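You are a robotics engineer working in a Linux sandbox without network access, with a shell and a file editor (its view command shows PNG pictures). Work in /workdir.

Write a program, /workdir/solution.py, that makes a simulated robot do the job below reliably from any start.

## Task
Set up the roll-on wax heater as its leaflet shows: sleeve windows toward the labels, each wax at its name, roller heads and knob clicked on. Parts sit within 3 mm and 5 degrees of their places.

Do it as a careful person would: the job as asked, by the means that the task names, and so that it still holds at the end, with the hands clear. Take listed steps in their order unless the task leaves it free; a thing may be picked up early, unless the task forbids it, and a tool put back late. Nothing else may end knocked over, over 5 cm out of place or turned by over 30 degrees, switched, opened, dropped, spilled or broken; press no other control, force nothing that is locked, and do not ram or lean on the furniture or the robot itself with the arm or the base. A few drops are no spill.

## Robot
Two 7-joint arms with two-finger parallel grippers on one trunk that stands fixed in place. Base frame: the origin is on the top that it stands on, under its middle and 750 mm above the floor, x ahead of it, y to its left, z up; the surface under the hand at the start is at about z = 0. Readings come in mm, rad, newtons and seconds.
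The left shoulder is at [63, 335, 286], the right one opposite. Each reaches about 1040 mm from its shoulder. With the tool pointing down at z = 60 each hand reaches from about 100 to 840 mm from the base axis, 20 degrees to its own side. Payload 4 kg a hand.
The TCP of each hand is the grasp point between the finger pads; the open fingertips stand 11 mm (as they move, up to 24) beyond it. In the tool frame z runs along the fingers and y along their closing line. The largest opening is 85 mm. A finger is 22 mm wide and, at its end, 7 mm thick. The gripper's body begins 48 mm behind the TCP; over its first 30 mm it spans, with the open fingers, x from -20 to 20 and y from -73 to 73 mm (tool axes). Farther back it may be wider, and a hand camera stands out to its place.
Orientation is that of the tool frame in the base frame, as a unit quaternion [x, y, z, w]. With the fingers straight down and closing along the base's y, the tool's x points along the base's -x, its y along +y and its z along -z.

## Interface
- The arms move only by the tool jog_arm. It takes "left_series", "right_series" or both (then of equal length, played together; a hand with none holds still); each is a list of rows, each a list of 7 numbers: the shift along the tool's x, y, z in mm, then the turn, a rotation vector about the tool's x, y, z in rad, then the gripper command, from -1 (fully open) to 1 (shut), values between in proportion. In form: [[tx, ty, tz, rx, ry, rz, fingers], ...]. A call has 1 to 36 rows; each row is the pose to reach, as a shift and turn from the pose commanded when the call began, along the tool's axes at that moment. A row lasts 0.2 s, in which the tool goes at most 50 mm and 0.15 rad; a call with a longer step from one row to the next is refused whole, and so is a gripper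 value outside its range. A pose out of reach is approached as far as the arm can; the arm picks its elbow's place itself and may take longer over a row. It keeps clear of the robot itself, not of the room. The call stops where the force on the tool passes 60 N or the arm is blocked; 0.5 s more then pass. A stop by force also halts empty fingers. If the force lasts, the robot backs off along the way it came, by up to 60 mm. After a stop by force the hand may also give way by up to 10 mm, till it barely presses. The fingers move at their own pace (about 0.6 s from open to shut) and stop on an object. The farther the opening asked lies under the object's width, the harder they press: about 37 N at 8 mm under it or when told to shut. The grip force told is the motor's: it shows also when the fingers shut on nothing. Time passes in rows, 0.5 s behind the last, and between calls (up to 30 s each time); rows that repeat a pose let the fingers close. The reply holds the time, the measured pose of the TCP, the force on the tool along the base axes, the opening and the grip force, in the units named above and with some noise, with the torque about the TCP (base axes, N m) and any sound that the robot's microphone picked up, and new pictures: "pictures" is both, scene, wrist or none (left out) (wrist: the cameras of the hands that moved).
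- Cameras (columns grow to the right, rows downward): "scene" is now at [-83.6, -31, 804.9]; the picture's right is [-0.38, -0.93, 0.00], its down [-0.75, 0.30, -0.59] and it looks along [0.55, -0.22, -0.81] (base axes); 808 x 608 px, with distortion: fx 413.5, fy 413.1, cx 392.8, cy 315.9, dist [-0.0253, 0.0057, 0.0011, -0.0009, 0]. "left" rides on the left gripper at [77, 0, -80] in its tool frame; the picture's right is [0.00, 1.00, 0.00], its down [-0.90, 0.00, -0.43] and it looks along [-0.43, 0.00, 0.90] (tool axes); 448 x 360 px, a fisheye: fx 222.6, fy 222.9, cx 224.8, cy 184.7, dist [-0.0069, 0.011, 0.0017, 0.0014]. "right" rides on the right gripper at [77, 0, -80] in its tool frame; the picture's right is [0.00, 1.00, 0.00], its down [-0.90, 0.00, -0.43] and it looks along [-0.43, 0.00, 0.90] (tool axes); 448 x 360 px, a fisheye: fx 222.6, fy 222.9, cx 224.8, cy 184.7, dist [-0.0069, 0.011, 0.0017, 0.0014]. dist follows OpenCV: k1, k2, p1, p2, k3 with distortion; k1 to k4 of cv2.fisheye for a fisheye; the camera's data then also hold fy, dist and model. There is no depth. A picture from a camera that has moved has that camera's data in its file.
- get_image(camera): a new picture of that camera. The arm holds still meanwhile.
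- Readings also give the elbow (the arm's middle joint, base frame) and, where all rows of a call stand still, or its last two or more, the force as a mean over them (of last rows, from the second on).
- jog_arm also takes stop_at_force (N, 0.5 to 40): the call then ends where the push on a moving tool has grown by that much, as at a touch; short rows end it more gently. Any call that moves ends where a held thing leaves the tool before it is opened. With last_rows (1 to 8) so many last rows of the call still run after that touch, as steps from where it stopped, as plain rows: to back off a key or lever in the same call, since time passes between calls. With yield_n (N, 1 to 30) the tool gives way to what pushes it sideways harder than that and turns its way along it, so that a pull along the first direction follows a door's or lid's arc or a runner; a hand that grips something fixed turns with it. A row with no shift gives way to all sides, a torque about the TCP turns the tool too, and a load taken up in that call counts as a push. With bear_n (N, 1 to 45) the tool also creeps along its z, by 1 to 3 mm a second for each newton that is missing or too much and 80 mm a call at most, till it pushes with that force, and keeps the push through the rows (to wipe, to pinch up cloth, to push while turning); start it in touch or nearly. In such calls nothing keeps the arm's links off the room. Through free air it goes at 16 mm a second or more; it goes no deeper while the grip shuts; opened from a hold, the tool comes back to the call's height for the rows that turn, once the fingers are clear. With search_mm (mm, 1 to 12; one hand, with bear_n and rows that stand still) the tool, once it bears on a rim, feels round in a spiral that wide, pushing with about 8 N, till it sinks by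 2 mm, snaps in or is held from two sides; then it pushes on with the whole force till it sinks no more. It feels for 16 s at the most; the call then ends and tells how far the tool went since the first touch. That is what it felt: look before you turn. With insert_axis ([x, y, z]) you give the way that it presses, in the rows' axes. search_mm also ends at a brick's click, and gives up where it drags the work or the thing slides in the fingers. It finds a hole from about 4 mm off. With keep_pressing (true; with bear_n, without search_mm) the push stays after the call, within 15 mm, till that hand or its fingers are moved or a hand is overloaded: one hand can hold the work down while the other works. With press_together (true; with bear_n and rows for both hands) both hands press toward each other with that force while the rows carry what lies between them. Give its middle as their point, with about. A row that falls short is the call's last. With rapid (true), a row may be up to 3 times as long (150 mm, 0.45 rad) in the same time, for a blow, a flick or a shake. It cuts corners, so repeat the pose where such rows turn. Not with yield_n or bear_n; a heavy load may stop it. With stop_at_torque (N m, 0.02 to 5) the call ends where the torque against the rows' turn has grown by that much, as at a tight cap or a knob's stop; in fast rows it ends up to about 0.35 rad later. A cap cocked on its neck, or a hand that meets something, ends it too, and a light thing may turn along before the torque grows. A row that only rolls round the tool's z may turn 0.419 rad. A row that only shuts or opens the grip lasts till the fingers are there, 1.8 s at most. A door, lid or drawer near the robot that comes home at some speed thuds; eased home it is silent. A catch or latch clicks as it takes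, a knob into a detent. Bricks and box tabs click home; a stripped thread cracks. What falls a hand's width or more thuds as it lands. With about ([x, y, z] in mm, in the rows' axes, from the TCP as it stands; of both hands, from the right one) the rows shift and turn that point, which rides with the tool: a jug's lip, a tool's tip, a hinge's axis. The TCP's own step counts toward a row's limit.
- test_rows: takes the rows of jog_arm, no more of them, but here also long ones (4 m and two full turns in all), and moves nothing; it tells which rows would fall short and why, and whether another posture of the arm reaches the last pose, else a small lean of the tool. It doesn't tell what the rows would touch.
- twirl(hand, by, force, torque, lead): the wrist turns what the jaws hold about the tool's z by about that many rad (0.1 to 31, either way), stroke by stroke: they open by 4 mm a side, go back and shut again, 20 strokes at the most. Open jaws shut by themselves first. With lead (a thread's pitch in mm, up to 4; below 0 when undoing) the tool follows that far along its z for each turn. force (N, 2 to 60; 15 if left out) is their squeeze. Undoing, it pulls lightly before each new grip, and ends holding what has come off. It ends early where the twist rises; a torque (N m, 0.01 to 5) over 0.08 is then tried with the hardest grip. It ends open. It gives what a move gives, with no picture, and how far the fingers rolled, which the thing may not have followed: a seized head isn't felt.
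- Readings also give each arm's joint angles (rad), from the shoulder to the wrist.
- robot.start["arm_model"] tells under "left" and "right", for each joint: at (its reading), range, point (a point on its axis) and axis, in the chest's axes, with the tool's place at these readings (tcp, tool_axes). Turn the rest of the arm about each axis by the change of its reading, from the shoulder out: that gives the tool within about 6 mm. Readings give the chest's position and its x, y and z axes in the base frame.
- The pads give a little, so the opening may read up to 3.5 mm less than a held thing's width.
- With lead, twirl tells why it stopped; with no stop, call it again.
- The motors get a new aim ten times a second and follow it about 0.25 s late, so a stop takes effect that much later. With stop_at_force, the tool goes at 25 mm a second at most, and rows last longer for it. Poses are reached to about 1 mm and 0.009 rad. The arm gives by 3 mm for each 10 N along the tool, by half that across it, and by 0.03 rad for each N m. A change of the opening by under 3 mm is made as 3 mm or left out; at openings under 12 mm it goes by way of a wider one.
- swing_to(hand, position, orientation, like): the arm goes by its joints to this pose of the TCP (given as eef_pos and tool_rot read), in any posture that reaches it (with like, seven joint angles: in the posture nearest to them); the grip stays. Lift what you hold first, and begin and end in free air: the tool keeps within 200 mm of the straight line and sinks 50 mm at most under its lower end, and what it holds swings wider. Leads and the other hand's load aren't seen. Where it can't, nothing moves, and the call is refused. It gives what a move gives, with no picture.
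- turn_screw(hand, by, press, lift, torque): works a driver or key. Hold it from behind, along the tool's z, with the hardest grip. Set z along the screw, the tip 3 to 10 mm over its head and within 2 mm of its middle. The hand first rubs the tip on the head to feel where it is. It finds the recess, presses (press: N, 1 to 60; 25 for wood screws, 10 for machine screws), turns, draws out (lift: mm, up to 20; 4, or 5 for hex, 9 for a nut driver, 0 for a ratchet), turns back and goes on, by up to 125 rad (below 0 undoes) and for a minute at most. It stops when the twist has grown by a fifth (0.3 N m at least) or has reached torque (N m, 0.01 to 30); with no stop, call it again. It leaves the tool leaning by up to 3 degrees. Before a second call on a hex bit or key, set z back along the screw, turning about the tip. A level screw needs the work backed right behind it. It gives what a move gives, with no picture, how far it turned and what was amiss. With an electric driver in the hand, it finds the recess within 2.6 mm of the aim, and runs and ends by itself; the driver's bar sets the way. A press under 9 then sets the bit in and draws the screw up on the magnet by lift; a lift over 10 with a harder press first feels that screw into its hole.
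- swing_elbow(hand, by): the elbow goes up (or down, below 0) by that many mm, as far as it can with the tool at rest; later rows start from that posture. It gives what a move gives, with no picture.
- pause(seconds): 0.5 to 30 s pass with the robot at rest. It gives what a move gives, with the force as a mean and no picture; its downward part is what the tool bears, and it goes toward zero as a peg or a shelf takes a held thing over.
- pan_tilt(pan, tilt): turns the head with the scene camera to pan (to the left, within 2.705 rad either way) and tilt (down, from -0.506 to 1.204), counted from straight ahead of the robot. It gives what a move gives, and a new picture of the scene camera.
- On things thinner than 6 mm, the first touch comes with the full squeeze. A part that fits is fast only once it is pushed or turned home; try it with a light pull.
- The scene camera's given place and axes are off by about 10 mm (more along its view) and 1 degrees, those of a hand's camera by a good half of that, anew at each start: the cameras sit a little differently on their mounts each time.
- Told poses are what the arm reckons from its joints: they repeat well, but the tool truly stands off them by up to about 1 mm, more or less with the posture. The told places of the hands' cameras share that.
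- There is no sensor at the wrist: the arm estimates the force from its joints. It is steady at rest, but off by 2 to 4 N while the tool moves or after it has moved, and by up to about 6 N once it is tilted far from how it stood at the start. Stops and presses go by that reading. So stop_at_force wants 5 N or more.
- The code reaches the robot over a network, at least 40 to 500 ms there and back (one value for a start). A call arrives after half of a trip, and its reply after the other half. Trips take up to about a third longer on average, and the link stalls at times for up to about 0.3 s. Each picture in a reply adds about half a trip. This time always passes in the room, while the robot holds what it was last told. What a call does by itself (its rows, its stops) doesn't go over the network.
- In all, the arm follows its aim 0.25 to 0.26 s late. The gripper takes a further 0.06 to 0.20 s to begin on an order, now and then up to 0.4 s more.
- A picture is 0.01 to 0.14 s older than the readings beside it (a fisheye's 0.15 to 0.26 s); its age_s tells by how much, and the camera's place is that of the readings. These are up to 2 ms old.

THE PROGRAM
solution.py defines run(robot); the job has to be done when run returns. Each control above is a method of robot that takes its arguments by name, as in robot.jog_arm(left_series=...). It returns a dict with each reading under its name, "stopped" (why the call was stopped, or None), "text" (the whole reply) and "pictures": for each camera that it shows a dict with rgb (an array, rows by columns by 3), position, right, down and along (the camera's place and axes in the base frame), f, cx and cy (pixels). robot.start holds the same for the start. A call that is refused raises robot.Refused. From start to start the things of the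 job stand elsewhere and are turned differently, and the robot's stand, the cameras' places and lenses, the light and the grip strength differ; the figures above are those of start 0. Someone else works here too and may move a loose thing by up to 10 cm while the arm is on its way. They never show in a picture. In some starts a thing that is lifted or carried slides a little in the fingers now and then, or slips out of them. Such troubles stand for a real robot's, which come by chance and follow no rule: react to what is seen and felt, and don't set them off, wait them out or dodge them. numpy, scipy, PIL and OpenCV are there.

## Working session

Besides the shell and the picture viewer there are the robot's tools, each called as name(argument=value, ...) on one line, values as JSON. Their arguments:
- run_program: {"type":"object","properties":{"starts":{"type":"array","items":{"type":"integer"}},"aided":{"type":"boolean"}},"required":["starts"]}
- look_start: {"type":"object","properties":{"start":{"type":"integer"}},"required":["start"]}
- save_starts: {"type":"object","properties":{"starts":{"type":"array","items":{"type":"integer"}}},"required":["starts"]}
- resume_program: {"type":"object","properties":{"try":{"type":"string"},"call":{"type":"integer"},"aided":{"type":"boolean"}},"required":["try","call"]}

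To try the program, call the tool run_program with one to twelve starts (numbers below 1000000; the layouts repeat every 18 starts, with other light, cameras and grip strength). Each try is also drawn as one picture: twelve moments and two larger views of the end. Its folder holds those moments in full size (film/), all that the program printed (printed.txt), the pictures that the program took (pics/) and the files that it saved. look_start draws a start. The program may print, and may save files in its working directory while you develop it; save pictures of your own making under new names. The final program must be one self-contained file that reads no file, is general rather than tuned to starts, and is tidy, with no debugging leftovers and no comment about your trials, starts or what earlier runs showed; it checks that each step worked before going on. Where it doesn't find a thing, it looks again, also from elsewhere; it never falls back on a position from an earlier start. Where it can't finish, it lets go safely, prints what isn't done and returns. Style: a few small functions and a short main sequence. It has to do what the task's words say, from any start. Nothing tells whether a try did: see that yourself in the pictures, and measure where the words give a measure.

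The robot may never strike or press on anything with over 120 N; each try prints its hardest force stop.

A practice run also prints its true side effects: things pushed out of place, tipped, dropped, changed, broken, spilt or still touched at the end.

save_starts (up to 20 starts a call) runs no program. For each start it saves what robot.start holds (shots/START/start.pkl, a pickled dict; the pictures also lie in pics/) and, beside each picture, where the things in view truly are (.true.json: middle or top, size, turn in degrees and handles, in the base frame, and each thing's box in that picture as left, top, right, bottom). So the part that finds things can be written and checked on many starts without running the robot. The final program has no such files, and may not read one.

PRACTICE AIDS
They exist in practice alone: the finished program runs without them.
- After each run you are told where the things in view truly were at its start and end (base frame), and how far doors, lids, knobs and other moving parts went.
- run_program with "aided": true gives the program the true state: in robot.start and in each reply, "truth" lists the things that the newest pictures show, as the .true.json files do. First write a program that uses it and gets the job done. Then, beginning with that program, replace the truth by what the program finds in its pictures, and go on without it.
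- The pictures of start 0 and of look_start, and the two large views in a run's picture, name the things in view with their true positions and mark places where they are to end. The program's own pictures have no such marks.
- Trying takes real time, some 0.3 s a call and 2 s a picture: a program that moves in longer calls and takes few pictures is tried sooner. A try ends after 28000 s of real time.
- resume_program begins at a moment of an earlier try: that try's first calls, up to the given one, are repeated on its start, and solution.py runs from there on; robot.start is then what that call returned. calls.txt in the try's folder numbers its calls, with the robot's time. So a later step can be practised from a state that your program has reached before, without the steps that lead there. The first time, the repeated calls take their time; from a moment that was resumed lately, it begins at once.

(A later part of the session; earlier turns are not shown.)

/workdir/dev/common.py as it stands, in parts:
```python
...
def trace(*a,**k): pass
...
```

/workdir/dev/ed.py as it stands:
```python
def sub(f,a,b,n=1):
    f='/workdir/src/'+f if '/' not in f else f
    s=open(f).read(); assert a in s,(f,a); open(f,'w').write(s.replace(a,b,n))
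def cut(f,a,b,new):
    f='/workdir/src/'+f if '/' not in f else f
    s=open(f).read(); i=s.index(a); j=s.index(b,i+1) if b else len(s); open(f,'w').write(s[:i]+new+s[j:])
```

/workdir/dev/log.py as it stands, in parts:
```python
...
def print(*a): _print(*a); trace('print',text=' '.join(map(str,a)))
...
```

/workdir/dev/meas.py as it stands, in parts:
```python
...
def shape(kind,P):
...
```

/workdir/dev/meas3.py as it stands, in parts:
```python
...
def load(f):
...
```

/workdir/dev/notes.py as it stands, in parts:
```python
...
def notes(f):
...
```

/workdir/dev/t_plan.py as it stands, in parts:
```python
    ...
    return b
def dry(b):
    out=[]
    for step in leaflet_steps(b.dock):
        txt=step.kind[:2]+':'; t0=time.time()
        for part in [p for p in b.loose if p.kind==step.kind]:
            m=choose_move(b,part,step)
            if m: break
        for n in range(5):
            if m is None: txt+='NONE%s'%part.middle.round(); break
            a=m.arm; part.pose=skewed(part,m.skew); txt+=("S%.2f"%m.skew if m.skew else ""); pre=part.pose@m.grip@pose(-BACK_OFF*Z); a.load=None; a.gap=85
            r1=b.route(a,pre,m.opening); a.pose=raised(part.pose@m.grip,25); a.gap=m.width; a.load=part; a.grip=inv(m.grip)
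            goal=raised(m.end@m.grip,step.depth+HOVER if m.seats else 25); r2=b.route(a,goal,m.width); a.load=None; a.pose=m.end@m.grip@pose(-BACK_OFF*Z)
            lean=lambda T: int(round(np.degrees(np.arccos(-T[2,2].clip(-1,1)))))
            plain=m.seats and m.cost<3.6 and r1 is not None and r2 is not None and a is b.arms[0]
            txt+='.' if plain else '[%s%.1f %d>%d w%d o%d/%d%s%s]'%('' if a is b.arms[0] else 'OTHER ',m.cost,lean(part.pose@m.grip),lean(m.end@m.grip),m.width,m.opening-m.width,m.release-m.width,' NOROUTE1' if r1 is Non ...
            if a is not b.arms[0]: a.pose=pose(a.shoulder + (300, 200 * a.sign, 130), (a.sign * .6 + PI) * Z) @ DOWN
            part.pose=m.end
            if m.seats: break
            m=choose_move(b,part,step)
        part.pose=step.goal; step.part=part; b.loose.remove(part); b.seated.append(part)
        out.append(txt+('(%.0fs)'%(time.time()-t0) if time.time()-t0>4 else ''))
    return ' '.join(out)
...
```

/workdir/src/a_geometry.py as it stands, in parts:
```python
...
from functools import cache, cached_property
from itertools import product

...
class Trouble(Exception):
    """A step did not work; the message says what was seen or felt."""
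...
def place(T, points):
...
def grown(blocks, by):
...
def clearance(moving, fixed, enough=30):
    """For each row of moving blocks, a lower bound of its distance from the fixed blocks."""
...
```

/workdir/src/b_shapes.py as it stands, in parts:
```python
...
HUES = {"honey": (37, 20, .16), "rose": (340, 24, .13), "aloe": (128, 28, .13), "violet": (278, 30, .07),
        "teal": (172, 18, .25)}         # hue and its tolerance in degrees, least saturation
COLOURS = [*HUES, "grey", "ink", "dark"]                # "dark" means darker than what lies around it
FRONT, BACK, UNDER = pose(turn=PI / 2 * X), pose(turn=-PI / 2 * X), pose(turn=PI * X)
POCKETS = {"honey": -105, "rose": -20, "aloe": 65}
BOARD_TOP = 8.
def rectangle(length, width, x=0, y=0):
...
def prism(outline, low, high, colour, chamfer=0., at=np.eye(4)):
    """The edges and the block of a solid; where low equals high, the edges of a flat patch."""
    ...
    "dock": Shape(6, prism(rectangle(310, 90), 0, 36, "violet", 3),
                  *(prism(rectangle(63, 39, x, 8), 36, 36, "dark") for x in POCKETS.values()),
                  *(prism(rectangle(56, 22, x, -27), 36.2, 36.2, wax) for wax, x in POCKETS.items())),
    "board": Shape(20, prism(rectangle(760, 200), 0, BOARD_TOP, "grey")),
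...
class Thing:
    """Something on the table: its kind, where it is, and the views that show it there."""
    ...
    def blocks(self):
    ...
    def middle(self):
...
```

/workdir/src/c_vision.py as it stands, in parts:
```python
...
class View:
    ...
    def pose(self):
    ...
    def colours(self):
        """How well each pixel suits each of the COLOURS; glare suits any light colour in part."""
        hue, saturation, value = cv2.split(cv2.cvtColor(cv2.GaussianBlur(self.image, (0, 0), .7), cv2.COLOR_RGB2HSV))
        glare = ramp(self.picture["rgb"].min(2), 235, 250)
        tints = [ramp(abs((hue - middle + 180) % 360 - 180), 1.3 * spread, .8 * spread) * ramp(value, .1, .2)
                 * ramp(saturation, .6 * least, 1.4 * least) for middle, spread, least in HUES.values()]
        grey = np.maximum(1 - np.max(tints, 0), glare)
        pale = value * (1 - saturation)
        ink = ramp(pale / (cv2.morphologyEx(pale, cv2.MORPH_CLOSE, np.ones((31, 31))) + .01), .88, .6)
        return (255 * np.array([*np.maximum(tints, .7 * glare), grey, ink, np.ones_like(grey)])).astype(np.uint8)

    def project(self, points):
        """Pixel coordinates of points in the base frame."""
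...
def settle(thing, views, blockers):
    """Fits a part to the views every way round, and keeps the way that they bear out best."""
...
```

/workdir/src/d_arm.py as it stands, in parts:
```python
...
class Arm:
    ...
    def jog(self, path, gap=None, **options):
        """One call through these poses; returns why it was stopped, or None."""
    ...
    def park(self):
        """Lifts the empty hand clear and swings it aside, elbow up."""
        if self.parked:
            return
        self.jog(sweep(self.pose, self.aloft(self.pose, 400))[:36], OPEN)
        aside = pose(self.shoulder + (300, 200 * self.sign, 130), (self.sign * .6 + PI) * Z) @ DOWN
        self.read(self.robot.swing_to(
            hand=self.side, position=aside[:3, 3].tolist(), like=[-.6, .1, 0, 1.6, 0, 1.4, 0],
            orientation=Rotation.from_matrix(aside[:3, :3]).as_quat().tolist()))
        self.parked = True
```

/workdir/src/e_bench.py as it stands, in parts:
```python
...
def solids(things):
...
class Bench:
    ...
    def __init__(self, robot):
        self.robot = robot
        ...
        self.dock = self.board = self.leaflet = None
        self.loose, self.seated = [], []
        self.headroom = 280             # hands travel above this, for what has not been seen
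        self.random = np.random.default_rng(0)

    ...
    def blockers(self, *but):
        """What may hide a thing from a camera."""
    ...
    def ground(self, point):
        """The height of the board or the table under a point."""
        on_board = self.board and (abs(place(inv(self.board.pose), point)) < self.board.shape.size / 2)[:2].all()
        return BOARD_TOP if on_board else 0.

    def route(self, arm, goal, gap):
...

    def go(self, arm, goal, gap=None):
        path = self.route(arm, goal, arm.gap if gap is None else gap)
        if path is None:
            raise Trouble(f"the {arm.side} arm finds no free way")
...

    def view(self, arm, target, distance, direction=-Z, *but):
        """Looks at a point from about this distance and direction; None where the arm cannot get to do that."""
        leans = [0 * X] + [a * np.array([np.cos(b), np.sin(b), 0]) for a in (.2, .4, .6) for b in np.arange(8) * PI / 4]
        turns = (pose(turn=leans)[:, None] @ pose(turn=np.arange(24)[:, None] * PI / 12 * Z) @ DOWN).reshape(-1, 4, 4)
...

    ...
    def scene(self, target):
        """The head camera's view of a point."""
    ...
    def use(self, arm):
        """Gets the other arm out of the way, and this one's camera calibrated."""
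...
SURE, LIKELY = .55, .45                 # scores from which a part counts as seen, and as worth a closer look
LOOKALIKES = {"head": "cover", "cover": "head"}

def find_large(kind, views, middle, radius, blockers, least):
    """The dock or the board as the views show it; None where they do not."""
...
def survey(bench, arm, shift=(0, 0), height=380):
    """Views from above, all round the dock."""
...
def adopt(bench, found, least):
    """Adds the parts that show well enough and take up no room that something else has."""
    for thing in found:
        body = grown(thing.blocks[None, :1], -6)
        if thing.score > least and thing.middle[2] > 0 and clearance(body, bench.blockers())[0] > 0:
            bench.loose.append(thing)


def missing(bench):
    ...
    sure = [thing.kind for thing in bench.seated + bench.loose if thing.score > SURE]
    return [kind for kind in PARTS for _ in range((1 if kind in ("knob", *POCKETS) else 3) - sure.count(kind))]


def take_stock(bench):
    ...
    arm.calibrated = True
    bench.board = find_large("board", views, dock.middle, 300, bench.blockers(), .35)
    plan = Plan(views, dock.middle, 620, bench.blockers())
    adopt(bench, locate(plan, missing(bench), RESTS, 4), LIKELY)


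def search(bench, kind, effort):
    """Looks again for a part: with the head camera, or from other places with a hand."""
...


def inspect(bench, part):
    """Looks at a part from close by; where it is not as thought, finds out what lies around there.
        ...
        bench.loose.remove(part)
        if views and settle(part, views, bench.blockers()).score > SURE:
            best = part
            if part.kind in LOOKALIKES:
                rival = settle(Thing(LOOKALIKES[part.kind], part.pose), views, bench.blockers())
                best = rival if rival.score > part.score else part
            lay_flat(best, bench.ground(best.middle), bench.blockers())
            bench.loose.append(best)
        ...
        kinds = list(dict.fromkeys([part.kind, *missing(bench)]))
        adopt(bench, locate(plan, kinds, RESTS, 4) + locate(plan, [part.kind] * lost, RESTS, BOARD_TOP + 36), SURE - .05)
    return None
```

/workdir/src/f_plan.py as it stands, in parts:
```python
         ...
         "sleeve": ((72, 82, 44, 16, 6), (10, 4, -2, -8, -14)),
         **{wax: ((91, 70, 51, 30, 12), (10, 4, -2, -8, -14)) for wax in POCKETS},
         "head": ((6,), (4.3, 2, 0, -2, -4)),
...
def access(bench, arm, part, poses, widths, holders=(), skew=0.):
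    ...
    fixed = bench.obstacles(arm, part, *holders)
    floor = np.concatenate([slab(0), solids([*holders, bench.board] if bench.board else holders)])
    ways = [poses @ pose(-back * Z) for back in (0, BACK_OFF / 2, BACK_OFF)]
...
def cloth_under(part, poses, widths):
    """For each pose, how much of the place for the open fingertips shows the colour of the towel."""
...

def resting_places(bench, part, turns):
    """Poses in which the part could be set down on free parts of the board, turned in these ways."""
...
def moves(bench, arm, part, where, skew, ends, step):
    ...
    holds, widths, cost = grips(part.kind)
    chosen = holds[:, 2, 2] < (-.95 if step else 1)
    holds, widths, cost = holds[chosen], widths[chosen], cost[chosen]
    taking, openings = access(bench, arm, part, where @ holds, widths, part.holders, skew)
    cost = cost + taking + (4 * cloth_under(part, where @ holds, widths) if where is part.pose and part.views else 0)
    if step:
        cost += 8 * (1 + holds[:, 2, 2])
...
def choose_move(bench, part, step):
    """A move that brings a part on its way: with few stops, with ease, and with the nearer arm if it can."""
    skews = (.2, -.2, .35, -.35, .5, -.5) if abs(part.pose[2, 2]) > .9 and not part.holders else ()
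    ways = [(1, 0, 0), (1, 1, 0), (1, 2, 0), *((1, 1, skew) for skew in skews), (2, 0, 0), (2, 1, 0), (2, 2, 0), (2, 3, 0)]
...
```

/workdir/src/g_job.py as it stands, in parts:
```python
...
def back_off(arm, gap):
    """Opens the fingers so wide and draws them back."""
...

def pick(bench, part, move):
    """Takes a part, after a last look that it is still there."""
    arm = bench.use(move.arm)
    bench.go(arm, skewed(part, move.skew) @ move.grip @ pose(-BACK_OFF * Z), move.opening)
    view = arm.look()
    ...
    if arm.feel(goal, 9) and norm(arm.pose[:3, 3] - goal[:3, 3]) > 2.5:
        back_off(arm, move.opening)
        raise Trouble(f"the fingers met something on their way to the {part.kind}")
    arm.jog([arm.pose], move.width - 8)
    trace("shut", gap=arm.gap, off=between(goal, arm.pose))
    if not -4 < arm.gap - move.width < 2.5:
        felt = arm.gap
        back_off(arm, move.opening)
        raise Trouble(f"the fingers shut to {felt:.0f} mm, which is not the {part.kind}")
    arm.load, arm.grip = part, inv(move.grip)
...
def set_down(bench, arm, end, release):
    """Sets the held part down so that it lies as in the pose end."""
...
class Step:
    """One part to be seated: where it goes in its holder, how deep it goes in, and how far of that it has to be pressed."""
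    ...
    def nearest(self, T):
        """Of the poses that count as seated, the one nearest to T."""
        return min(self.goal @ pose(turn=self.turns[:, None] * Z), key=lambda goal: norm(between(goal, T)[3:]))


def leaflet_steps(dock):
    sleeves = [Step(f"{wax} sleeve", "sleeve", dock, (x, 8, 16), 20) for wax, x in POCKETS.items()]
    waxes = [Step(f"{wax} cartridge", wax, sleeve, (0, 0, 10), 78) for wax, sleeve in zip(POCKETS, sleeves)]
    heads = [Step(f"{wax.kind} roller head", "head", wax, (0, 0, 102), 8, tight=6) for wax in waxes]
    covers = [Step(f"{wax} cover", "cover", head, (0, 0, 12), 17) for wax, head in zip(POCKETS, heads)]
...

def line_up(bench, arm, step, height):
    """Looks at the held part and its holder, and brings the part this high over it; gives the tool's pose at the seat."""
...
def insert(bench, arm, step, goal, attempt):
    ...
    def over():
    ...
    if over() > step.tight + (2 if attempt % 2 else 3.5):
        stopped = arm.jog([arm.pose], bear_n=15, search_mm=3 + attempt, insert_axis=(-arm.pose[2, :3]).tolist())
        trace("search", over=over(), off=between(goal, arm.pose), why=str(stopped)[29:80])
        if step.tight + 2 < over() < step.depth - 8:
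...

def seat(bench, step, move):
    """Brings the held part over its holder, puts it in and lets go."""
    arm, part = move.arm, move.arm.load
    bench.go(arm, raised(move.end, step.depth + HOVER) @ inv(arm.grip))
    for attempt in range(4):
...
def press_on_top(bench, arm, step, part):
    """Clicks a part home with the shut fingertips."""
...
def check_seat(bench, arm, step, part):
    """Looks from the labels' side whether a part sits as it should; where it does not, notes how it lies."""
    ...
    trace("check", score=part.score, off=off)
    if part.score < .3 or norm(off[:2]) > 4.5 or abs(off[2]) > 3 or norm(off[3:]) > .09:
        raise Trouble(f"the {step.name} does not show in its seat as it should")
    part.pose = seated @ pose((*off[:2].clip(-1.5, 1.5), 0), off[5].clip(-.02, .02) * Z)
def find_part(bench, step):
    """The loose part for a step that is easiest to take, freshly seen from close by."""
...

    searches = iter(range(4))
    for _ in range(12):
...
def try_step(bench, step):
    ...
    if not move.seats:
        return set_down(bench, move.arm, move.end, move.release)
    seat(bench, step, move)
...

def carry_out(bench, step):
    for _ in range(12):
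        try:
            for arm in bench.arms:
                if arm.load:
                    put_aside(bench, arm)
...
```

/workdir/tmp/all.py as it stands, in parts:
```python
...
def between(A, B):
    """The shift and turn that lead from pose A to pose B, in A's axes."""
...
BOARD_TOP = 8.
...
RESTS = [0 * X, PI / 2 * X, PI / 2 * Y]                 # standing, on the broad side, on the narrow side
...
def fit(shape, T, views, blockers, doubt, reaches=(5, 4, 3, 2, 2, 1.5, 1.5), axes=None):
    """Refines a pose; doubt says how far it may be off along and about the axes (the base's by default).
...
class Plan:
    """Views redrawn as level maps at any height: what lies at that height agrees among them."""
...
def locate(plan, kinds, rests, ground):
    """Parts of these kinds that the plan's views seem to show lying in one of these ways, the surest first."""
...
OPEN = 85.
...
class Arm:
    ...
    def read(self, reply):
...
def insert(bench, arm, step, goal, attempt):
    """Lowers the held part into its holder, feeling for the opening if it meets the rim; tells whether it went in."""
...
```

```bash
cd /workdir && cat > /tmp/e.py <<'EOF'
exec(open('/workdir/dev/ed.py').read())
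# 1 adopt
sub('e_bench.py','''        body = grown(thing.blocks[None, :1], -6)
        if thing.score > least and thing.middle[2] > 0 and clearance(body, bench.blockers())[0] > 0:
            bench.loose.append(thing)
''','''        body, core = (grown(thing.blocks[None, :1], -by) for by in (6, 99))
        free = min(clearance(body, bench.blockers(bench.leaflet))[0], clearance(core, bench.blockers())[0]) > 0
        if free and thing.score > least and thing.middle[2] > 0:
            bench.loose.append(thing)
''')
# 2 lookalikes
sub('e_bench.py','LOOKALIKES = {"head": "cover", "cover": "head"}','LOOKALIKES = [("head", "cover"), WAXES]')
sub('e_bench.py','''            best = part
            if part.kind in LOOKALIKES:
                rival = settle(Thing(LOOKALIKES[part.kind], part.pose), views, bench.blockers())
                best = rival if rival.score > part.score else part
''','''            rivals = [settle(Thing(kind, part.pose), views, bench.blockers())
                      for group in LOOKALIKES if part.kind in group for kind in group if kind != part.kind]
            best = max([part, *rivals], key=lambda thing: thing.score)
''')
# labels
sub('b_shapes.py','POCKETS = {"honey": -105, "rose": -20, "aloe": 65}','WAXES = ("honey", "rose", "aloe")\nPOCKETS = (-105, -20, 65)               # along the dock; the labels lie before them')
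sub('b_shapes.py','for x in POCKETS.values()),','for x in POCKETS),')
sub('b_shapes.py','*(prism(rectangle(56, 22, x, -27), 36.2, 36.2, wax) for wax, x in POCKETS.items())),','*(prism(rectangle(56, 22, x, -27), 36.2, 36.2, "wax") for x in POCKETS)),')
sub('b_shapes.py','COLOURS = [*HUES, "grey", "ink", "dark"]                # "dark" means darker than what lies around it','COLOURS = [*HUES, "wax", "grey", "ink", "dark"]         # "dark" means darker than what lies around it')
sub('b_shapes.py','for wax in POCKETS},','for wax in WAXES},')
sub('c_vision.py','''        return (255 * np.array([*np.maximum(tints, .7 * glare), grey, ink, np.ones_like(grey)])).astype(np.uint8)''',
'''        tints = np.maximum([*tints, np.max(tints[:len(WAXES)], 0)], .7 * glare)
        return (255 * np.array([*tints, grey, ink, np.ones_like(grey)])).astype(np.uint8)''')
sub('e_bench.py','("knob", *POCKETS)','("knob", *WAXES)')
sub('f_plan.py','for wax in POCKETS},','for wax in WAXES},')
cut('g_job.py','def leaflet_steps(dock):','def line_up','''def read_labels(dock):
    """The waxes in the order of the pockets, told by the colours of their labels."""
    def suits(x, wax):
        points = place(dock.pose, np.array([(x + dx, dy, 36.) for dx in range(-24, 25, 4) for dy in (-35, -19)]))
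        return sum(cv2.remap(view.colours[COLOURS.index(wax)], np.float32(view.project(points[None])), None,
                             cv2.INTER_NEAREST).mean() for view in dock.views)

    return max(permutations(WAXES), key=lambda order: sum(map(suits, POCKETS, order)))


def leaflet_steps(dock):
    order = read_labels(dock)
    sleeves = [Step(f"{wax} sleeve", "sleeve", dock, (x, 8, 16), 20) for wax, x in zip(order, POCKETS)]
    waxes = [Step(f"{wax} cartridge", wax, sleeve, (0, 0, 10), 78) for wax, sleeve in zip(order, sleeves)]
    heads = [Step(f"{wax.kind} roller head", "head", wax, (0, 0, 102), 8, tight=6) for wax in waxes]
    covers = [Step(f"{wax} cover", "cover", head, (0, 0, 12), 17) for wax, head in zip(order, heads)]
    return [Step("knob", "knob", dock, (128, 4, 36), 11, tight=3), *sleeves, *waxes, *heads, *covers]


''')
sub('a_geometry.py','from itertools import product','from itertools import permutations, product')
# 3 skew
sub('f_plan.py','''    chosen = holds[:, 2, 2] < (-.95 if step else 1)
''','''    chosen = (holds[:, 2, 2] < (-.95 if step else 1)) & (widths < (part.shape.size[1] + 1 if skew else OPEN))
''')
sub('f_plan.py','if abs(part.pose[2, 2]) > .9 and not part.holders else ()','if abs(part.pose[2, 2]) > .99 and not part.holders else ()')
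sub('g_job.py','''    if not -4 < arm.gap - move.width < 2.5:
        felt = arm.gap
        back_off(arm, move.opening)
''','''    if not -4 < arm.gap - move.width < 2.5 + 35 * abs(move.skew):
        felt = arm.gap
        bench.failed_grips.append(goal)
        back_off(arm, move.opening)
''')
sub('g_job.py','''> 2.5:
        back_off(arm, move.opening)
        raise Trouble(f"the fingers met''','''> 2.5:
        bench.failed_grips.append(goal)
        back_off(arm, move.opening)
        raise Trouble(f"the fingers met''')
sub('g_job.py','''        return set_down(bench, move.arm, move.end, move.release)''','''        return set_down(bench, move.arm, move.end, min(move.release - move.width + move.arm.gap, OPEN))''')
# 4 failed grips
sub('e_bench.py','''        self.loose, self.seated = [], []
''','''        self.loose, self.seated, self.failed_grips = [], [], []
''')
sub('f_plan.py','''def resting_places(''','''def failed_before(bench, poses):
    """For each pose, how often a grip much like it has failed."""
    return sum((abs(poses[:, :3, 1] @ T[:3, 1]) > .9) & (poses[:, :3, 2] @ T[:3, 2] > .95)
               & (norm(poses[:, :3, 3] - T[:3, 3], axis=1) < 20) for T in bench.failed_grips)


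def resting_places(''')
sub('f_plan.py','''    cost = cost + taking + (4 * cloth_under(part, where @ holds, widths) if where is part.pose and part.views else 0)
''','''    cost = cost + taking + 1.5 * failed_before(bench, where @ holds)
    if where is part.pose and part.views:
        cost += 4 * cloth_under(part, where @ holds, widths)
''')
EOF
python3 /tmp/e.py; python3 dev/calls.py 013_start9 60 101 | cut -c1-230 | grep -v get_image
```

```text
60 jog_arm r rows 4 aim [ 590. -369.  100.] miss [-0.44 -0.04 -0.24 -0.   -0.    0.  ]  gap 30.1 F [1.1, -0.1, 0.1] q [-0.   0.7  0.1  1.5 -0.   0.9  0.1] sag 5 roll 0.1  
62 jog_arm r rows 3 aim [ 590. -368.   91.] miss [ 0.29  0.58 -0.05 -0.01  0.01  0.  ]  gap 30.1 F [1.0, -0.2, 1.3] q [-0.   0.7  0.1  1.5 -0.1  0.9  0.1] sag 5 roll 0.1  
63 jog_arm r rows 12 aim [ 590. -368.   69.] miss [-0.12  0.2  -7.45  0.    0.    0.  ] {'stop_at_force': 8} gap 30.1 F [0.6, -0.5, 2.8] q [-0.   0.8  0.1  1.5 -0.1  0.9  0.1] sag 5 roll 0.1 stopped in row 12 (right hand): the for
64 jog_arm r rows 13 aim [ 590. -368.   62.] miss [  0.17   0.32 -14.25   0.    -0.    -0.  ] {'stop_at_force': 20} gap 30.1 F [0.8, 1.6, 1.7] q [-0.   0.8  0.1  1.5 -0.1  0.9  0.1] sag 4 roll 0.1 stopped in row 12 (right hand): t
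65 jog_arm r rows 1 aim [ 590. -368.   76.] miss [-0.   0.1 -0.  -0.   0.   0. ]  gap 30.1 F [1.0, 1.5, 1.3] q [-0.   0.8  0.1  1.5 -0.1  0.9  0.1] sag 4 roll 0.1  
66 jog_arm r rows 16 aim [ 590. -368.   57.] miss [  1.27   0.33 -16.09  -0.01   0.    -0.  ] {'stop_at_force': 30} gap 30.1 F [-6.8, -0.8, 28.6] q [-0.   0.8  0.1  1.5 -0.   0.9  0.1] sag 6 roll 0.1  
67 jog_arm r rows 1 aim [ 591. -368.   73.] miss [ 0.1 -0.1  0.2 -0.   0.  -0. ]  gap 30.1 F [-6.5, -0.7, 28.4] q [-0.   0.8  0.1  1.5 -0.   0.9  0.1] sag 6 roll 0.1  
68 jog_arm r rows 18 aim [ 590. -368.   53.] miss [  3.17   0.43 -14.64   0.     0.01   0.01] {'stop_at_force': 40} gap 29.6 F [-12.5, 0.0, 52.3] q [-0.   0.8  0.1  1.5 -0.1  0.8  0.1] sag 5 roll 0.1  
69 jog_arm r rows 1 aim [ 593. -368.   67.] miss [ 0.1 -0.   0.  -0.  -0.   0. ]  gap 29.6 F [-12.3, 0.0, 52.2] q [-0.   0.8  0.1  1.5 -0.1  0.8  0.1] sag 5 roll 0.1  
71 jog_arm r rows 1 aim [ 593. -368.   67.] miss [-0.2 -0.1 -0.2  0.   0.   0. ]  gap 50.4 F [0.0, 0.0, 0.4] q [-0.   0.8  0.1  1.5 -0.1  0.8  0.1] sag 4 roll 0.1  
72 jog_arm r rows 4 aim [ 593. -368.  118.] miss [-4.79 -1.19 31.07 -0.   -0.01 -0.  ]  gap 50.4 F [-0.1, -0.6, -0.5] q [-0.   0.7  0.1  1.5 -0.1  0.9  0.1] sag 5 roll 0.1  
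73 jog_arm r rows 30 aim [ 588. -370.  143.] miss [ 0.37 -1.38  0.15 -0.   -0.   -0.  ]  gap 85.1 F [-1.1, -0.3, 0.2] q [ 0.2  0.6  0.5  1.6 -0.6  0.9 -1.7] sag 78 roll -2.0  
74 swing_elb r gap 85.1 F [-0.4, -0.5, -0.4] q [ 0.1  0.6  0.4  1.6 -0.5  0.9 -1.8] sag 53 roll -2.0  
75 jog_arm r rows 2 aim [ 588. -370.  143.] miss [-0.47 -0.04  1.34 -0.   -0.   -0.  ]  gap 85.1 F [-0.5, -0.7, 0.2] q [ 0.1  0.6  0.4  1.6 -0.5  0.9 -1.8] sag 53 roll -2.0  
77 jog_arm r rows 30 aim [ 591. -367.  143.] miss [-0.67  0.77 -0.19 -0.   -0.    0.  ]  gap 85.1 F [0.2, -2.6, 0.0] q [-0.1  0.8 -0.2  1.3  0.2  1.2  0.3] sag 33 roll 0.4  
78 jog_arm r rows 8 aim [ 591. -367.  143.] miss [ 0.45 -0.53 -0.27  0.    0.   -0.  ]  gap 85.1 F [0.7, -0.2, 1.1] q [-0.1  0.8 -0.3  1.3  0.3  1.3  0.6] sag 46 roll 0.7  
80 jog_arm r rows 21 aim [ 590. -369.  124.] miss [-0.07  0.42 -0.47  0.    0.   -0.  ]  gap 50.4 F [1.3, -1.4, 2.4] q [-0.1  0.7  0.   1.5 -0.   1.  -0.4] sag 4 roll -0.5  
82 jog_arm r rows 3 aim [ 590. -369.  114.] miss [-0.24 -0.61  0.49  0.    0.   -0.  ]  gap 50.4 F [0.5, -1.0, 2.5] q [-0.1  0.7  0.   1.5 -0.   0.9 -0.4] sag 4 roll -0.5  
83 jog_arm r rows 10 aim [ 591. -368.   74.] miss [-0.15  0.31  0.18 -0.   -0.01  0.01] {'stop_at_force': 9} gap 50.4 F [0.1, -0.7, 0.4] q [-0.1  0.8  0.   1.5 -0.   0.9 -0.5] sag 4 roll -0.5  
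84 jog_arm r rows 1 aim [ 591. -369.   74.] miss [ 0.14  0.03 -0.1  -0.    0.    0.  ]  gap 29.6 F [0.2, -0.7, 0.9] q [-0.1  0.8  0.   1.5 -0.   0.9 -0.5] sag 4 roll -0.5  
85 jog_arm r rows 4 aim [ 591. -369.  124.] miss [-0.25  0.74 -0.06 -0.   -0.   -0.  ]  gap 29.6 F [0.7, -1.0, 0.4] q [-0.1  0.7  0.   1.5 -0.   1.  -0.5] sag 3 roll -0.5  
86 jog_arm r rows 9 aim [ 590. -368.  129.] miss [-0.16  0.26 -0.17 -0.    0.   -0.01]  gap 29.6 F [-0.4, -0.7, 1.8] q [-0.1  0.7 -0.   1.5  0.   1.  -0.4] sag 7 roll -0.4  
88 jog_arm r rows 4 aim [ 590. -368.   98.] miss [ 0.49 -0.44 -0.17  0.    0.   -0.  ]  gap 29.6 F [-1.0, -0.3, 0.6] q [-0.1  0.7 -0.   1.5  0.   0.9 -0.5] sag 6 roll -0.5  
90 jog_arm r rows 3 aim [ 590. -368.   89.] miss [-0.39 -0.11  0.56 -0.   -0.    0.01]  gap 29.6 F [-1.8, 1.1, -0.2] q [-0.1  0.8  0.   1.5  0.   0.9 -0.5] sag 6 roll -0.5  
91 jog_arm r rows 11 aim [ 590. -368.   67.] miss [ 0.63 -0.33 -7.74 -0.   -0.   -0.  ] {'stop_at_force': 8} gap 29.6 F [0.0, -1.5, 3.6] q [-0.1  0.8  0.   1.5  0.   0.9 -0.5] sag 7 roll -0.5 stopped in row 10 (right hand): the fo
92 jog_arm r rows 13 aim [ 590. -368.   59.] miss [ -0.03  -0.27 -14.73   0.01  -0.    -0.  ] {'stop_at_force': 20} gap 29.6 F [0.6, -0.5, 3.0] q [-0.1  0.8 -0.   1.5  0.   0.9 -0.4] sag 6 roll -0.4 stopped in row 12 (right hand):
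93 jog_arm r rows 1 aim [ 590. -368.   74.] miss [ 0.05  0.09 -0.    0.    0.    0.  ]  gap 29.6 F [0.7, -0.4, 3.0] q [-0.1  0.8 -0.   1.5  0.   0.9 -0.4] sag 7 roll -0.4  
94 jog_arm r rows 17 aim [ 590. -368.   55.] miss [  1.79  -0.51 -14.98   0.01   0.01  -0.  ] {'stop_at_force': 30} gap 29.6 F [-6.3, -1.4, 28.9] q [-0.1  0.8 -0.   1.5  0.   0.8 -0.4] sag 6 roll -0.4  
95 jog_arm r rows 1 aim [ 592. -369.   70.] miss [ 0.09 -0.05  0.    0.    0.    0.  ]  gap 29.6 F [-6.3, -1.4, 28.9] q [-0.1  0.8 -0.   1.5  0.   0.8 -0.4] sag 6 roll -0.4  
96 jog_arm r rows 17 aim [ 590. -368.   50.] miss [  2.19  -0.62 -17.22   0.     0.01   0.  ] {'stop_at_force': 40} gap 29.6 F [-12.5, -2.2, 57.8] q [-0.1  0.8  0.   1.5  0.   0.8 -0.5] sag 5 roll -0.5  snap
97 jog_arm r rows 1 aim [ 592. -369.   68.] miss [ 0.17 -0.1   0.   -0.   -0.   -0.  ]  gap 29.6 F [-12.2, -2.2, 57.7] q [-0.1  0.8  0.   1.5  0.   0.8 -0.5] sag 6 roll -0.5  
99 jog_arm r rows 1 aim [ 592. -369.   68.] miss [ 0.18 -0.1  -0.7   0.    0.   -0.  ]  gap 49.9 F [0.6, -1.6, 1.8] q [-0.1  0.8  0.   1.5  0.   0.8 -0.5] sag 5 roll -0.5  pop
100 jog_arm r rows 4 aim [ 592. -369.  118.] miss [-4.37  0.99 33.46 -0.01 -0.01  0.01]  gap 49.9 F [0.7, -0.2, -1.6] q [-0.1  0.8  0.   1.5  0.   0.9 -0.5] sag 5 roll -0.5  
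101 jog_arm r rows 27 aim [ 589. -370.  143.] miss [ 0.42  0.15 -0.08 -0.    0.   -0.01]  gap 85.1 F [-0.6, -1.3, 0.8] q [ 0.1  0.6  0.4  1.6 -0.5  0.9 -1.8] sag 51 roll -2.0  
```

```bash
cd /workdir && cat > dev/t_q.py <<'EOF'
import pickle,sys,numpy as np,glob
for d in sorted(x for a in sys.argv[1:] for x in glob.glob('/workdir/runs/'+a)):
    Q=[]
    with open(d+'/log.pkl','rb') as h:
        while True:
            try: a,b,r=pickle.load(h)
            except Exception: break
            if a!='note' and isinstance(r,dict):
                ks=[k for k in r if '_joint' in k]
                Q+=[r[k] for k in ks]
    Q=np.array(Q); print(d[14:],ks,Q.min(0).round(1),Q.max(0).round(1),(abs(Q[:,2])>1.5).sum())
EOF
python3 dev/t_q.py '013*' '014*'
```

```text
013_start2 ['left_joint angles', 'right_joint angles'] [-0.8 -0.4 -1.3  0.7 -1.   0.4 -2.5] [1.4 1.  1.2 2.4 0.8 1.8 2.4] 0
013_start3 ['left_joint angles', 'right_joint angles'] [-0.7 -0.4 -0.9  0.8 -0.7  0.3 -2.6] [1.2 1.1 0.9 2.4 0.7 1.8 2.4] 0
013_start9 ['left_joint angles', 'right_joint angles'] [-0.6 -0.3 -1.   0.6 -0.7  0.2 -2.5] [1.2 1.1 1.  2.5 0.8 1.9 2.4] 0
014_start0 ['left_joint angles', 'right_joint angles'] [-1.1 -0.3 -1.   0.7 -1.4 -0.3 -2.5] [1.2 1.2 1.  2.4 0.8 1.8 2.4] 0
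014_start10 ['left_joint angles', 'right_joint angles'] [-1.1 -0.2 -0.8  0.4 -1.5  0.3 -2.4] [1.4 1.4 0.8 2.4 0.6 1.7 2.4] 0
014_start11 ['left_joint angles', 'right_joint angles'] [-0.9 -0.6 -1.1  0.5 -1.3  0.3 -2.4] [1.6 1.2 1.2 2.5 0.7 1.8 2.4] 0
014_start14 ['left_joint angles', 'right_joint angles'] [-0.6 -0.2 -0.9  0.6 -0.9  0.3 -2.5] [1.3 1.3 1.  2.4 0.8 1.7 2.4] 0
014_start16 ['left_joint angles', 'right_joint angles'] [-3.1 -1.3 -2.9  0.5 -2.   0.5 -2.5] [1.4 1.1 0.8 2.4 1.  2.  2.4] 43
014_start5 ['left_joint angles', 'right_joint angles'] [-3.1 -1.  -2.9  0.5 -2.8  0.2 -2.7] [1.5 1.2 1.1 2.4 1.2 1.9 2.5] 16
```

```bash
cd /workdir && for x in "013_start2 142" "013_start3 205" "014_start0 322" "014_start0 358" "014_start5 341" "014_start5 508"; do set -- $x; echo $x; python3 dev/calls.py $1 $(($2-2)) $2 | cut -c1-330 | sed 's/q \[.*roll//' ; done
```

```text
013_start2 142
140 jog_arm r rows 1 aim [  82. -190.   80.] miss [ 0.71 -0.48 -0.3  -0.    0.   -0.  ]  gap 61.9 F [1.8, 0.6, 2.7]  -0.1  
141 jog_arm r rows 3 aim [  82. -189.  105.] miss [-0.22  0.16  0.13  0.    0.   -0.  ]  gap 61.9 F [0.4, 1.8, 0.9]  -0.1  
142 jog_arm r rows 22 aim [197.  47. 113.] miss [-206.3   -83.82  -16.41    0.21    0.01    0.35]  gap 54.0 F [0.1, -0.3, 2.5]  -0.1 stopped in row 9 (right hand): the held thing left the tool; the commanded pose is now the measured one thud
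013_start3 205
203 jog_arm r rows 11 aim [ 729. -573.  110.] miss [ 0.05  0.34  0.05 -0.    0.    0.  ] {'stop_at_force': 9} gap 70.0 F [0.8, -0.4, 1.0]  0.3  
204 jog_arm r rows 1 aim [ 729. -573.  110.] miss [-0.   -0.2  -0.1  -0.   -0.01 -0.  ]  gap 50.0 F [1.5, 0.8, 0.8]  0.2  
205 jog_arm r rows 3 aim [ 729. -573.  135.] miss [ 0.46 -0.06 -0.19  0.    0.01  0.  ]  gap 42.8 F [0.8, 0.6, 1.1]  0.2 stopped in row 3 (right hand): the held thing left the tool; the commanded pose is now the measured one 
014_start0 322
320 jog_arm r rows 11 aim [ 353. -454.   25.] miss [ 0.33  0.37  0.04 -0.01 -0.    0.  ] {'stop_at_force': 9} gap 70.4 F [-0.1, 0.5, 1.1]  0.5  
321 jog_arm r rows 1 aim [ 353. -454.   25.] miss [-0.01  0.1   0.   -0.    0.    0.  ]  gap 50.0 F [0.0, 0.0, 0.5]  0.5  
322 jog_arm r rows 3 aim [ 353. -454.   50.] miss [ 0.26 -0.58 -0.11  0.    0.   -0.  ]  gap 42.0 F [-1.4, 0.2, 1.2]  0.5 stopped in row 3 (right hand): the held thing left the tool; the commanded pose is now the measured one 
014_start0 358
356 jog_arm r rows 1 aim [ 678. -582.   33.] miss [-0.04  0.21 -0.46 -0.   -0.    0.  ]  gap 50.0 F [-0.9, -1.3, 0.5]  2.1  
357 jog_arm r rows 3 aim [ 678. -582.   58.] miss [ 0.12 -0.64 -0.02 -0.    0.    0.  ]  gap 50.0 F [-2.1, 1.0, -2.2]  2.1  
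358 jog_arm r rows 30 aim [ 513. -452.  200.] miss [ 115.45 -167.6   -49.39   -0.05    0.42   -2.44]  gap 42.4 F [-0.2, -0.3, 0.2]  1.8 stopped in row 6 (right hand): the held thing left the tool; the commanded pose is now the measured one thud
014_start5 341
339 jog_arm r rows 1 aim [ 595. -529.  113.] miss [ 0.04  0.03 -0.22 -0.    0.   -0.  ]  gap 26.0 F [-0.7, -0.4, 3.6]  -0.8  
340 jog_arm r rows 3 aim [ 595. -529.  138.] miss [-0.12  0.17  0.14  0.   -0.    0.  ]  gap 26.0 F [0.0, -0.4, -0.6]  -0.8  
341 jog_arm r rows 30 aim [ 519. -351.  261.] miss [-107.94  156.22   11.07    0.32   -0.23    2.28]  gap 18.1 F [-1.4, -1.3, 0.9]  -0.8 stopped in row 7 (right hand): the held thing left the tool; the commanded pose is now the measured one thud
014_start5 508
506 jog_arm r rows 1 aim [ 633. -338.   33.] miss [ 0.16 -0.12 -0.2   0.   -0.    0.  ]  gap 31.9 F [-2.0, 0.6, 0.6]  -0.6  
507 jog_arm r rows 3 aim [ 633. -338.   58.] miss [-0.17  1.12 -0.3   0.   -0.   -0.  ]  gap 31.9 F [-3.1, 0.3, 1.6]  -0.6  
508 jog_arm r rows 16 aim [ 478. -250.  215.] miss [ 74.11 -19.37  18.58   0.01   0.    -0.06]  gap 21.2 F [-0.8, 0.0, 0.0]  -0.8 stopped in row 10 (right hand): the held thing left the tool; the commanded pose is now the measured one thud
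```

```bash
cd /workdir && cat > dev/stats.py <<'EOF'
import sys,glob,numpy as np
sys.path.insert(0,'/workdir/dev'); from notes import notes
np.set_printoptions(suppress=True,precision=2,linewidth=170)
from collections import defaultdict
S=defaultdict(list)
for d in sorted(x for a in sys.argv[1:] for x in glob.glob('/workdir/runs/'+a)):
    kind=None
    for t,x in notes(d+'/log.pkl'):
        if t=='move': kind=x['name'].split()[-1]
        if t in('holder','check','pick','dock'): S[t,kind,'score'].append(x['score'])
        if t=='load': S[t,kind,'best'].append(max(x['kept'],x['slid']))
        if t=='inspect' and x['found']: S[t,x['kind'],'score'].append(x['found'][0])
        if t=='check': S[t,kind,'xy'].append(np.hypot(*x['off'][:2])); S[t,kind,'z'].append(x['off'][2]); S[t,kind,'ang'].append(np.degrees(np.linalg.norm(x['off'][3:])))
        if t=='touch': S[t,kind,'over'].append(x['over'])
        if t=='in': S[t,kind,'over'].append(x['over'])
        if t=='search': S[t,kind,'over'].append(x['over'])
for k in sorted(S,key=str): print(k,len(S[k]),np.percentile(S[k],[0,10,50,90,100]))
EOF
python3 dev/stats.py '014*'
```

```text
('check', 'cartridge', 'ang') 15 [0.3  0.38 0.77 1.42 1.9 ]
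('check', 'cartridge', 'score') 15 [0.68 0.69 0.73 0.76 0.79]
('check', 'cartridge', 'xy') 15 [0.27 0.56 1.25 2.51 3.41]
('check', 'cartridge', 'z') 15 [-1.13 -0.75 -0.06  0.26  0.33]
('check', 'cover', 'ang') 15 [0.43 0.65 1.4  1.91 2.24]
('check', 'cover', 'score') 15 [0.58 0.6  0.65 0.7  0.72]
('check', 'cover', 'xy') 15 [0.05 0.15 0.39 0.97 1.11]
('check', 'cover', 'z') 15 [-1.53 -0.97 -0.32  0.49  0.76]
('check', 'head', 'ang') 15 [0.46 0.48 0.84 1.47 1.53]
('check', 'head', 'score') 15 [0.6  0.62 0.67 0.7  0.73]
('check', 'head', 'xy') 15 [0.13 0.24 0.52 1.17 1.61]
('check', 'head', 'z') 15 [-1.01 -0.57 -0.06  0.19  0.27]
('check', 'knob', 'ang') 6 [0.49 0.61 1.15 1.55 1.61]
('check', 'knob', 'score') 6 [0.61 0.65 0.73 0.75 0.75]
('check', 'knob', 'xy') 6 [0.06 0.08 0.22 0.29 0.31]
('check', 'knob', 'z') 6 [0.27 0.28 0.42 0.61 0.64]
('check', 'sleeve', 'ang') 18 [0.13 0.19 0.38 0.66 0.86]
('check', 'sleeve', 'score') 18 [0.73 0.76 0.82 0.84 0.85]
('check', 'sleeve', 'xy') 18 [0.04 0.21 0.58 1.   1.17]
('check', 'sleeve', 'z') 18 [-0.22 -0.02  0.35  0.74  0.92]
('dock', 'cartridge', 'score') 47 [0.42 0.62 0.7  0.8  0.84]
('dock', 'cover', 'score') 47 [0.66 0.68 0.75 0.8  0.82]
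('dock', 'head', 'score') 45 [0.53 0.65 0.73 0.78 0.84]
('dock', 'knob', 'score') 18 [0.7  0.74 0.77 0.8  0.84]
('dock', 'sleeve', 'score') 54 [0.47 0.58 0.74 0.83 0.87]
('holder', 'cartridge', 'score') 32 [0.59 0.62 0.7  0.75 0.77]
('holder', 'cover', 'score') 32 [0.48 0.52 0.61 0.66 0.71]
('holder', 'head', 'score') 30 [0.49 0.55 0.63 0.68 0.7 ]
('in', 'cartridge', 'over') 16 [-0.6  -0.55 -0.15  0.33 78.05]
('in', 'cover', 'over') 16 [-1.06 -0.52 -0.02  0.49  7.65]
('in', 'head', 'over') 15 [-1.52 -0.84 -0.28  0.11  4.53]
('in', 'knob', 'over') 6 [-0.19 -0.11  1.33  2.2   2.41]
('in', 'sleeve', 'over') 18 [-0.11 -0.03  0.11  0.68  0.89]
('inspect', 'aloe', 'score') 15 [0.74 0.78 0.8  0.83 0.85]
('inspect', 'cover', 'score') 20 [0.57 0.59 0.7  0.76 0.78]
('inspect', 'head', 'score') 16 [0.55 0.61 0.66 0.71 0.72]
('inspect', 'honey', 'score') 5 [0.73 0.76 0.8  0.82 0.82]
('inspect', 'knob', 'score') 6 [0.71 0.73 0.81 0.84 0.85]
('inspect', 'rose', 'score') 12 [0.61 0.71 0.75 0.83 0.84]
('inspect', 'sleeve', 'score') 28 [0.64 0.7  0.75 0.78 0.82]
('load', 'cartridge', 'best') 62 [0.26 0.59 0.69 0.76 0.84]
('load', 'cover', 'best') 52 [0.44 0.55 0.61 0.67 0.73]
('load', 'head', 'best') 45 [0.33 0.63 0.66 0.7  0.72]
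('load', 'knob', 'best') 18 [0.53 0.56 0.61 0.71 0.71]
('load', 'sleeve', 'best') 60 [0.48 0.64 0.72 0.77 0.8 ]
('pick', 'cartridge', 'score') 32 [0.63 0.67 0.75 0.82 0.85]
('pick', 'cover', 'score') 20 [0.46 0.53 0.67 0.77 0.78]
('pick', 'head', 'score') 16 [0.57 0.6  0.65 0.73 0.77]
('pick', 'knob', 'score') 6 [0.57 0.61 0.7  0.76 0.78]
('pick', 'sleeve', 'score') 28 [0.44 0.61 0.73 0.83 0.87]
('search', 'cartridge', 'over') 10 [-0.66 -0.56 -0.16  7.89 78.08]
('search', 'cover', 'over') 1 [8.16 8.16 8.16 8.16 8.16]
('search', 'sleeve', 'over') 9 [-0.28 -0.2   0.14  0.73  0.83]
('touch', 'cartridge', 'over') 16 [-0.6  -0.11 77.06 78.06 78.48]
('touch', 'cover', 'over') 16 [-1.25 -0.79  0.01  0.57  8.46]
('touch', 'head', 'over') 15 [4.81 4.96 6.12 6.83 7.15]
('touch', 'knob', 'over') 6 [1.13 1.21 1.33 1.75 2.04]
('touch', 'sleeve', 'over') 18 [-0.04  0.1  10.24 20.11 20.63]
```

```bash
cd /workdir && cat > /tmp/e.py <<'EOF'
exec(open('/workdir/dev/ed.py').read())
# untwist
sub('d_arm.py','''        """Lifts the empty hand clear and swings it aside, elbow up."""''','''        """Lifts the hand clear and swings it aside, elbow up."""''')
sub('d_arm.py','''400))[:36], OPEN)''','''400))[:36], None if self.load else OPEN)''')
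sub('d_arm.py','''        self.parked = True
''','''        self.parked = True

    def untwist(self):
        """Starts afresh from the side if the upper arm has rolled over, where it would soon meet its limits."""
        if abs(self.reply[self.side + "_joint angles"][2]) > 1.5:
            self.park()
''')
sub('e_bench.py','''    def go(self, arm, goal, gap=None):
''','''    def go(self, arm, goal, gap=None):
        arm.untwist()
''')
sub('e_bench.py','''        leans = [0 * X] +''','''        arm.untwist()
        leans = [0 * X] +''')
# board
sub('e_bench.py','''    bench.board = find_large("board", views, dock.middle, 300, bench.blockers(), .35)
''','''    bench.board = (find_large("board", views, dock.middle, 300, bench.blockers(), .35)
                   or find_large("board", survey(bench, arm, (60, 0), 300), dock.middle, 300, bench.blockers(), .2))
    if not bench.board:
        raise Trouble("the board is not to be seen")
''')
sub('e_bench.py','''        on_board = self.board and (abs(place(inv(self.board.pose), point)) < self.board.shape.size / 2)[:2].all()
        return BOARD_TOP if on_board else 0.
''','''        return BOARD_TOP * (abs(place(inv(self.board.pose), point)) < self.board.shape.size / 2)[:2].all()
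''')
sub('f_plan.py','solids([*holders, bench.board] if bench.board else holders)','solids([*holders, bench.board])')
# search
cut('e_bench.py','def search(bench, kind, effort):','def inspect(','''def search_from_head(bench, step, least):
    """Looks for a step's part with the head camera, whose place is set right by the dock."""
    dock = bench.dock
    for arm in bench.arms:
        arm.park()
    for x in (-200, 200):
        view = bench.scene(place(dock.pose, x * X))
        seen, _ = fit(dock.shape, dock.pose, [view], bench.blockers(dock), (20, 20, 20, .02, .02, .02), (12, 9, 7, 5, 3, 2, 2))
        view.told = dock.pose @ inv(seen) @ view.told
        adopt(bench, locate(Plan([view], dock.middle, 700, bench.blockers()), [step.kind] * 3, RESTS, 4), least)


def search_on_heater(bench, step, least):
    """Looks whether a step's part has fallen into its seat, or onto the dock or what stands in it."""
    heater = [bench.dock, *bench.seated]
    views = bench.views(bench.use(bench.arms[0]), bench.dock.middle + 60 * Z, 280, bench.dock.pose[:3, 1], 4, *heater, slant=.4)
    if not views:
        return
    part = settle(Thing(step.kind, step.goal), views, bench.blockers())
    if part.score > SURE and norm(part.middle - place(step.goal, part.shape.middle)) < step.depth + 10:
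        part.holders = step.holders
        return bench.loose.append(part)
    plan = Plan(views, bench.dock.middle, 200, bench.blockers())
    for top in {round(place(thing.pose, thing.shape.points)[:, 2].max() / 6) * 6 for thing in heater}:
        adopt(bench, locate(plan, [step.kind], RESTS, top), least)


def search_all_round(bench, step, least):
    """Looks for a step's part with a hand camera, from other places than before."""
    views = survey(bench, bench.use(bench.arms[0]), bench.random.uniform(-90, 90, 2), 300)
    adopt(bench, locate(Plan(views, bench.dock.middle, 700, bench.blockers()), [step.kind] * 3, RESTS, 4), least)


''')
sub('e_bench.py','def inspect(bench, part):','def inspect(bench, part, least):')
sub('e_bench.py','bench.blockers()).score > SURE:\n            rivals','bench.blockers()).score > least:\n            rivals')
sub('e_bench.py','''locate(plan, kinds, RESTS, 4) + locate(plan, [part.kind] * lost, RESTS, BOARD_TOP + 36), SURE - .05)''','''locate(plan, kinds, RESTS, 4), least - .05)''')
cut('g_job.py','    searches = iter(range(4))','def carry_out','''    searches = [search_from_head, search_on_heater, search_all_round, search_from_head]
    for looks in range(14):
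        lost = [part for part in bench.loose if not part.score]
        known = [part for part in bench.loose if part.kind == step.kind]
        if lost or known:
            part = inspect(bench, lost[0] if lost else min(known, key=ease), max(SURE - .015 * looks, LIKELY))
            trace("inspect", kind=step.kind, lost=bool(lost), found=part and (part.score, part.pose))
            if part:
                return part
        elif searches:
            searches.pop(0)(bench, step, LIKELY - .03 * (3 - len(searches)))
            trace("search", kind=step.kind, left=len(searches), things=[(t.kind, t.score, t.pose) for t in bench.loose if t.kind == step.kind])
    raise Trouble(f"no {step.kind} is to be seen")


def try_step(bench, step):
    """Brings a part one move nearer to its seat; once it is there, sees that it sits right."""
    part, arm = find_part(bench, step), bench.arms[0]
    if not step.holds(part.pose, step.tight + 3):
        move = choose_move(bench, part, step)
        if not move:
            raise Trouble(f"the hands have no way to take the {part.kind}")
        trace("move", name=step.name, side=move.arm.side, cost=move.cost, seats=move.seats, skew=move.skew, grip=move.grip, end=move.end, part=part.pose)
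        arm = bench.use(move.arm)
        pick(bench, arm, part, move)
        if not move.seats:
            return set_down(bench, arm, move.end, min(move.release - move.width + arm.gap, OPEN))
        seat(bench, arm, step, move)
    if step.tight and not arm.clicked:
        press_on_top(bench, arm, step, part)
    check_seat(bench, arm, step, part)
    if step.tight and not arm.clicked:
        print(f"No click was heard from the {step.name}, but it sits at its depth.")
    step.part, part.holders = part, step.holders
    bench.loose.remove(part)
    bench.seated.append(part)


''')
sub('g_job.py','''def carry_out(bench, step):
    for _ in range(12):
''','''def carry_out(bench, step):
    for arm in bench.arms:
        arm.clicked = False
    for _ in range(15):
''')
sub('g_job.py','''def pick(bench, part, move):
    """Takes a part, after a last look that it is still there."""
    arm = bench.use(move.arm)
''','''def pick(bench, arm, part, move):
    """Takes a part, after a last look that it is still there."""
''')
sub('g_job.py','''def seat(bench, step, move):
    """Brings the held part over its holder, puts it in and lets go."""
    arm, part = move.arm, move.arm.load
''','''def seat(bench, arm, step, move):
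    """Brings the held part over its holder, puts it in and lets go."""
    part = arm.load
''')
sub('g_job.py','''key=lambda goal: norm(between(goal, T)[3:]))
''','''key=lambda goal: norm(between(goal, T)[3:]))

    def holds(self, T, height=3):
        """Whether a part that is seen at T sits in this seat, or at most so much over it."""
        off = between(self.nearest(T), T)
        return norm(off[:2]) < 4.5 and -3 < off[2] < height and norm(off[3:]) < .09
''')
sub('g_job.py','''    if part.score < .3 or norm(off[:2]) > 4.5 or abs(off[2]) > 3 or norm(off[3:]) > .09:
''','''    if part.score < .3 or not step.holds(part.pose):
''')
sub('g_job.py','''        stopped = arm.jog([arm.pose], bear_n=15,''','''        arm.jog([arm.pose], bear_n=15,''')
sub('g_job.py','''trace("search", over=over(), off=between(goal, arm.pose), why=str(stopped)[29:80])''','''trace("spiral", over=over(), off=between(goal, arm.pose), why=str(arm.reply["stopped"])[29:80])''')
EOF
python3 /tmp/e.py && sed -i "s/if t=='search'/if t=='spiral'/" dev/stats.py && ./build.sh && cat dev/plan_all.sh && sed -i 's/^def dry(b):/read_labels=lambda dock: WAXES\ndef dry(b):/' dev/t_plan.py && sh dev/plan_all.sh
```

```text
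built
cd /workdir; (OMP_NUM_THREADS=1 python3 dev/t_plan.py 0 1 5 6 7 8 12 17 3 > tmp/p1 2>&1 & OMP_NUM_THREADS=1 python3 dev/t_plan.py 10 11 13 14 15 16 2 4 9 > tmp/p2 2>&1; wait); cat tmp/p1 tmp/p2 | sed -E 's/ [a-z]+:\.( |$)/ /g; s/ [a-z]+:\.( |$)/ /g;s/ [a-z]+:\.( |$)/ /g;s/ [a-z]+:\.( |$)/ /g; s/ o20.20//g'
0 ro:[3.9 45>45 w50]. al:[6.2 0>0 w50][3.8 45>45 w50].(6s) 
1 al:[4.2 35>60 w50]. co:[6.5 0>0 w56 o9/9] 
5 sl:[2.8 30>30 w38]. sl:[12.2 45>45 w62 o9/9][4.4 45>45 w62]. al:[3.7 45>45 w50]. 
6 kn:[5.5 14>45 w30 o20/9]. 
7 kn:[4.9 45>45 w30].(4s) al:[5.5 0>0 w50][3.9 45>45 w50].(9s) co:[3.3 30>30 w56]. 
8 kn:[3.9 30>30 w30].(5s) sl:[4.2 45>45 w38]. ho:[4.9 0>0 w26][3.7 30>60 w26].(9s) ro:[3.4 45>45 w26]. al:[4.4 30>60 w50]. co:[3.3 30>30 w56]. co:[6.4 0>0 w56 o9/9]
12 
17 
3 
10 sl:S0.50[6.7 30>30 w38 o45/20]. ro:[6.2 30>30 w26][3.9 30>60 w26].(5s) al:[4.7 30>60 w50]. 
11 kn:[OTHER 5.7 15>15 w30] co:[4.9 45>45 w56]. co:[4.9 45>45 w56 o9/20]. co:[OTHER 5.5 2>15 w56].
13 ho:[8.0 15>15 w50][4.8 30>60 w50]. 
14 sl:S0.35[6.7 45>45 w38 o27/20]. al:[4.8 35>60 w50]. 
15 kn:[3.7 15>30 w30].(5s) sl:[2.0 21>30 w38]. 
16 ho:[4.9 29>60 w50]. 
2 sl:[2.8 30>30 w62]. 
4 sl:[2.9 15>15 w62]. 
9 
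```

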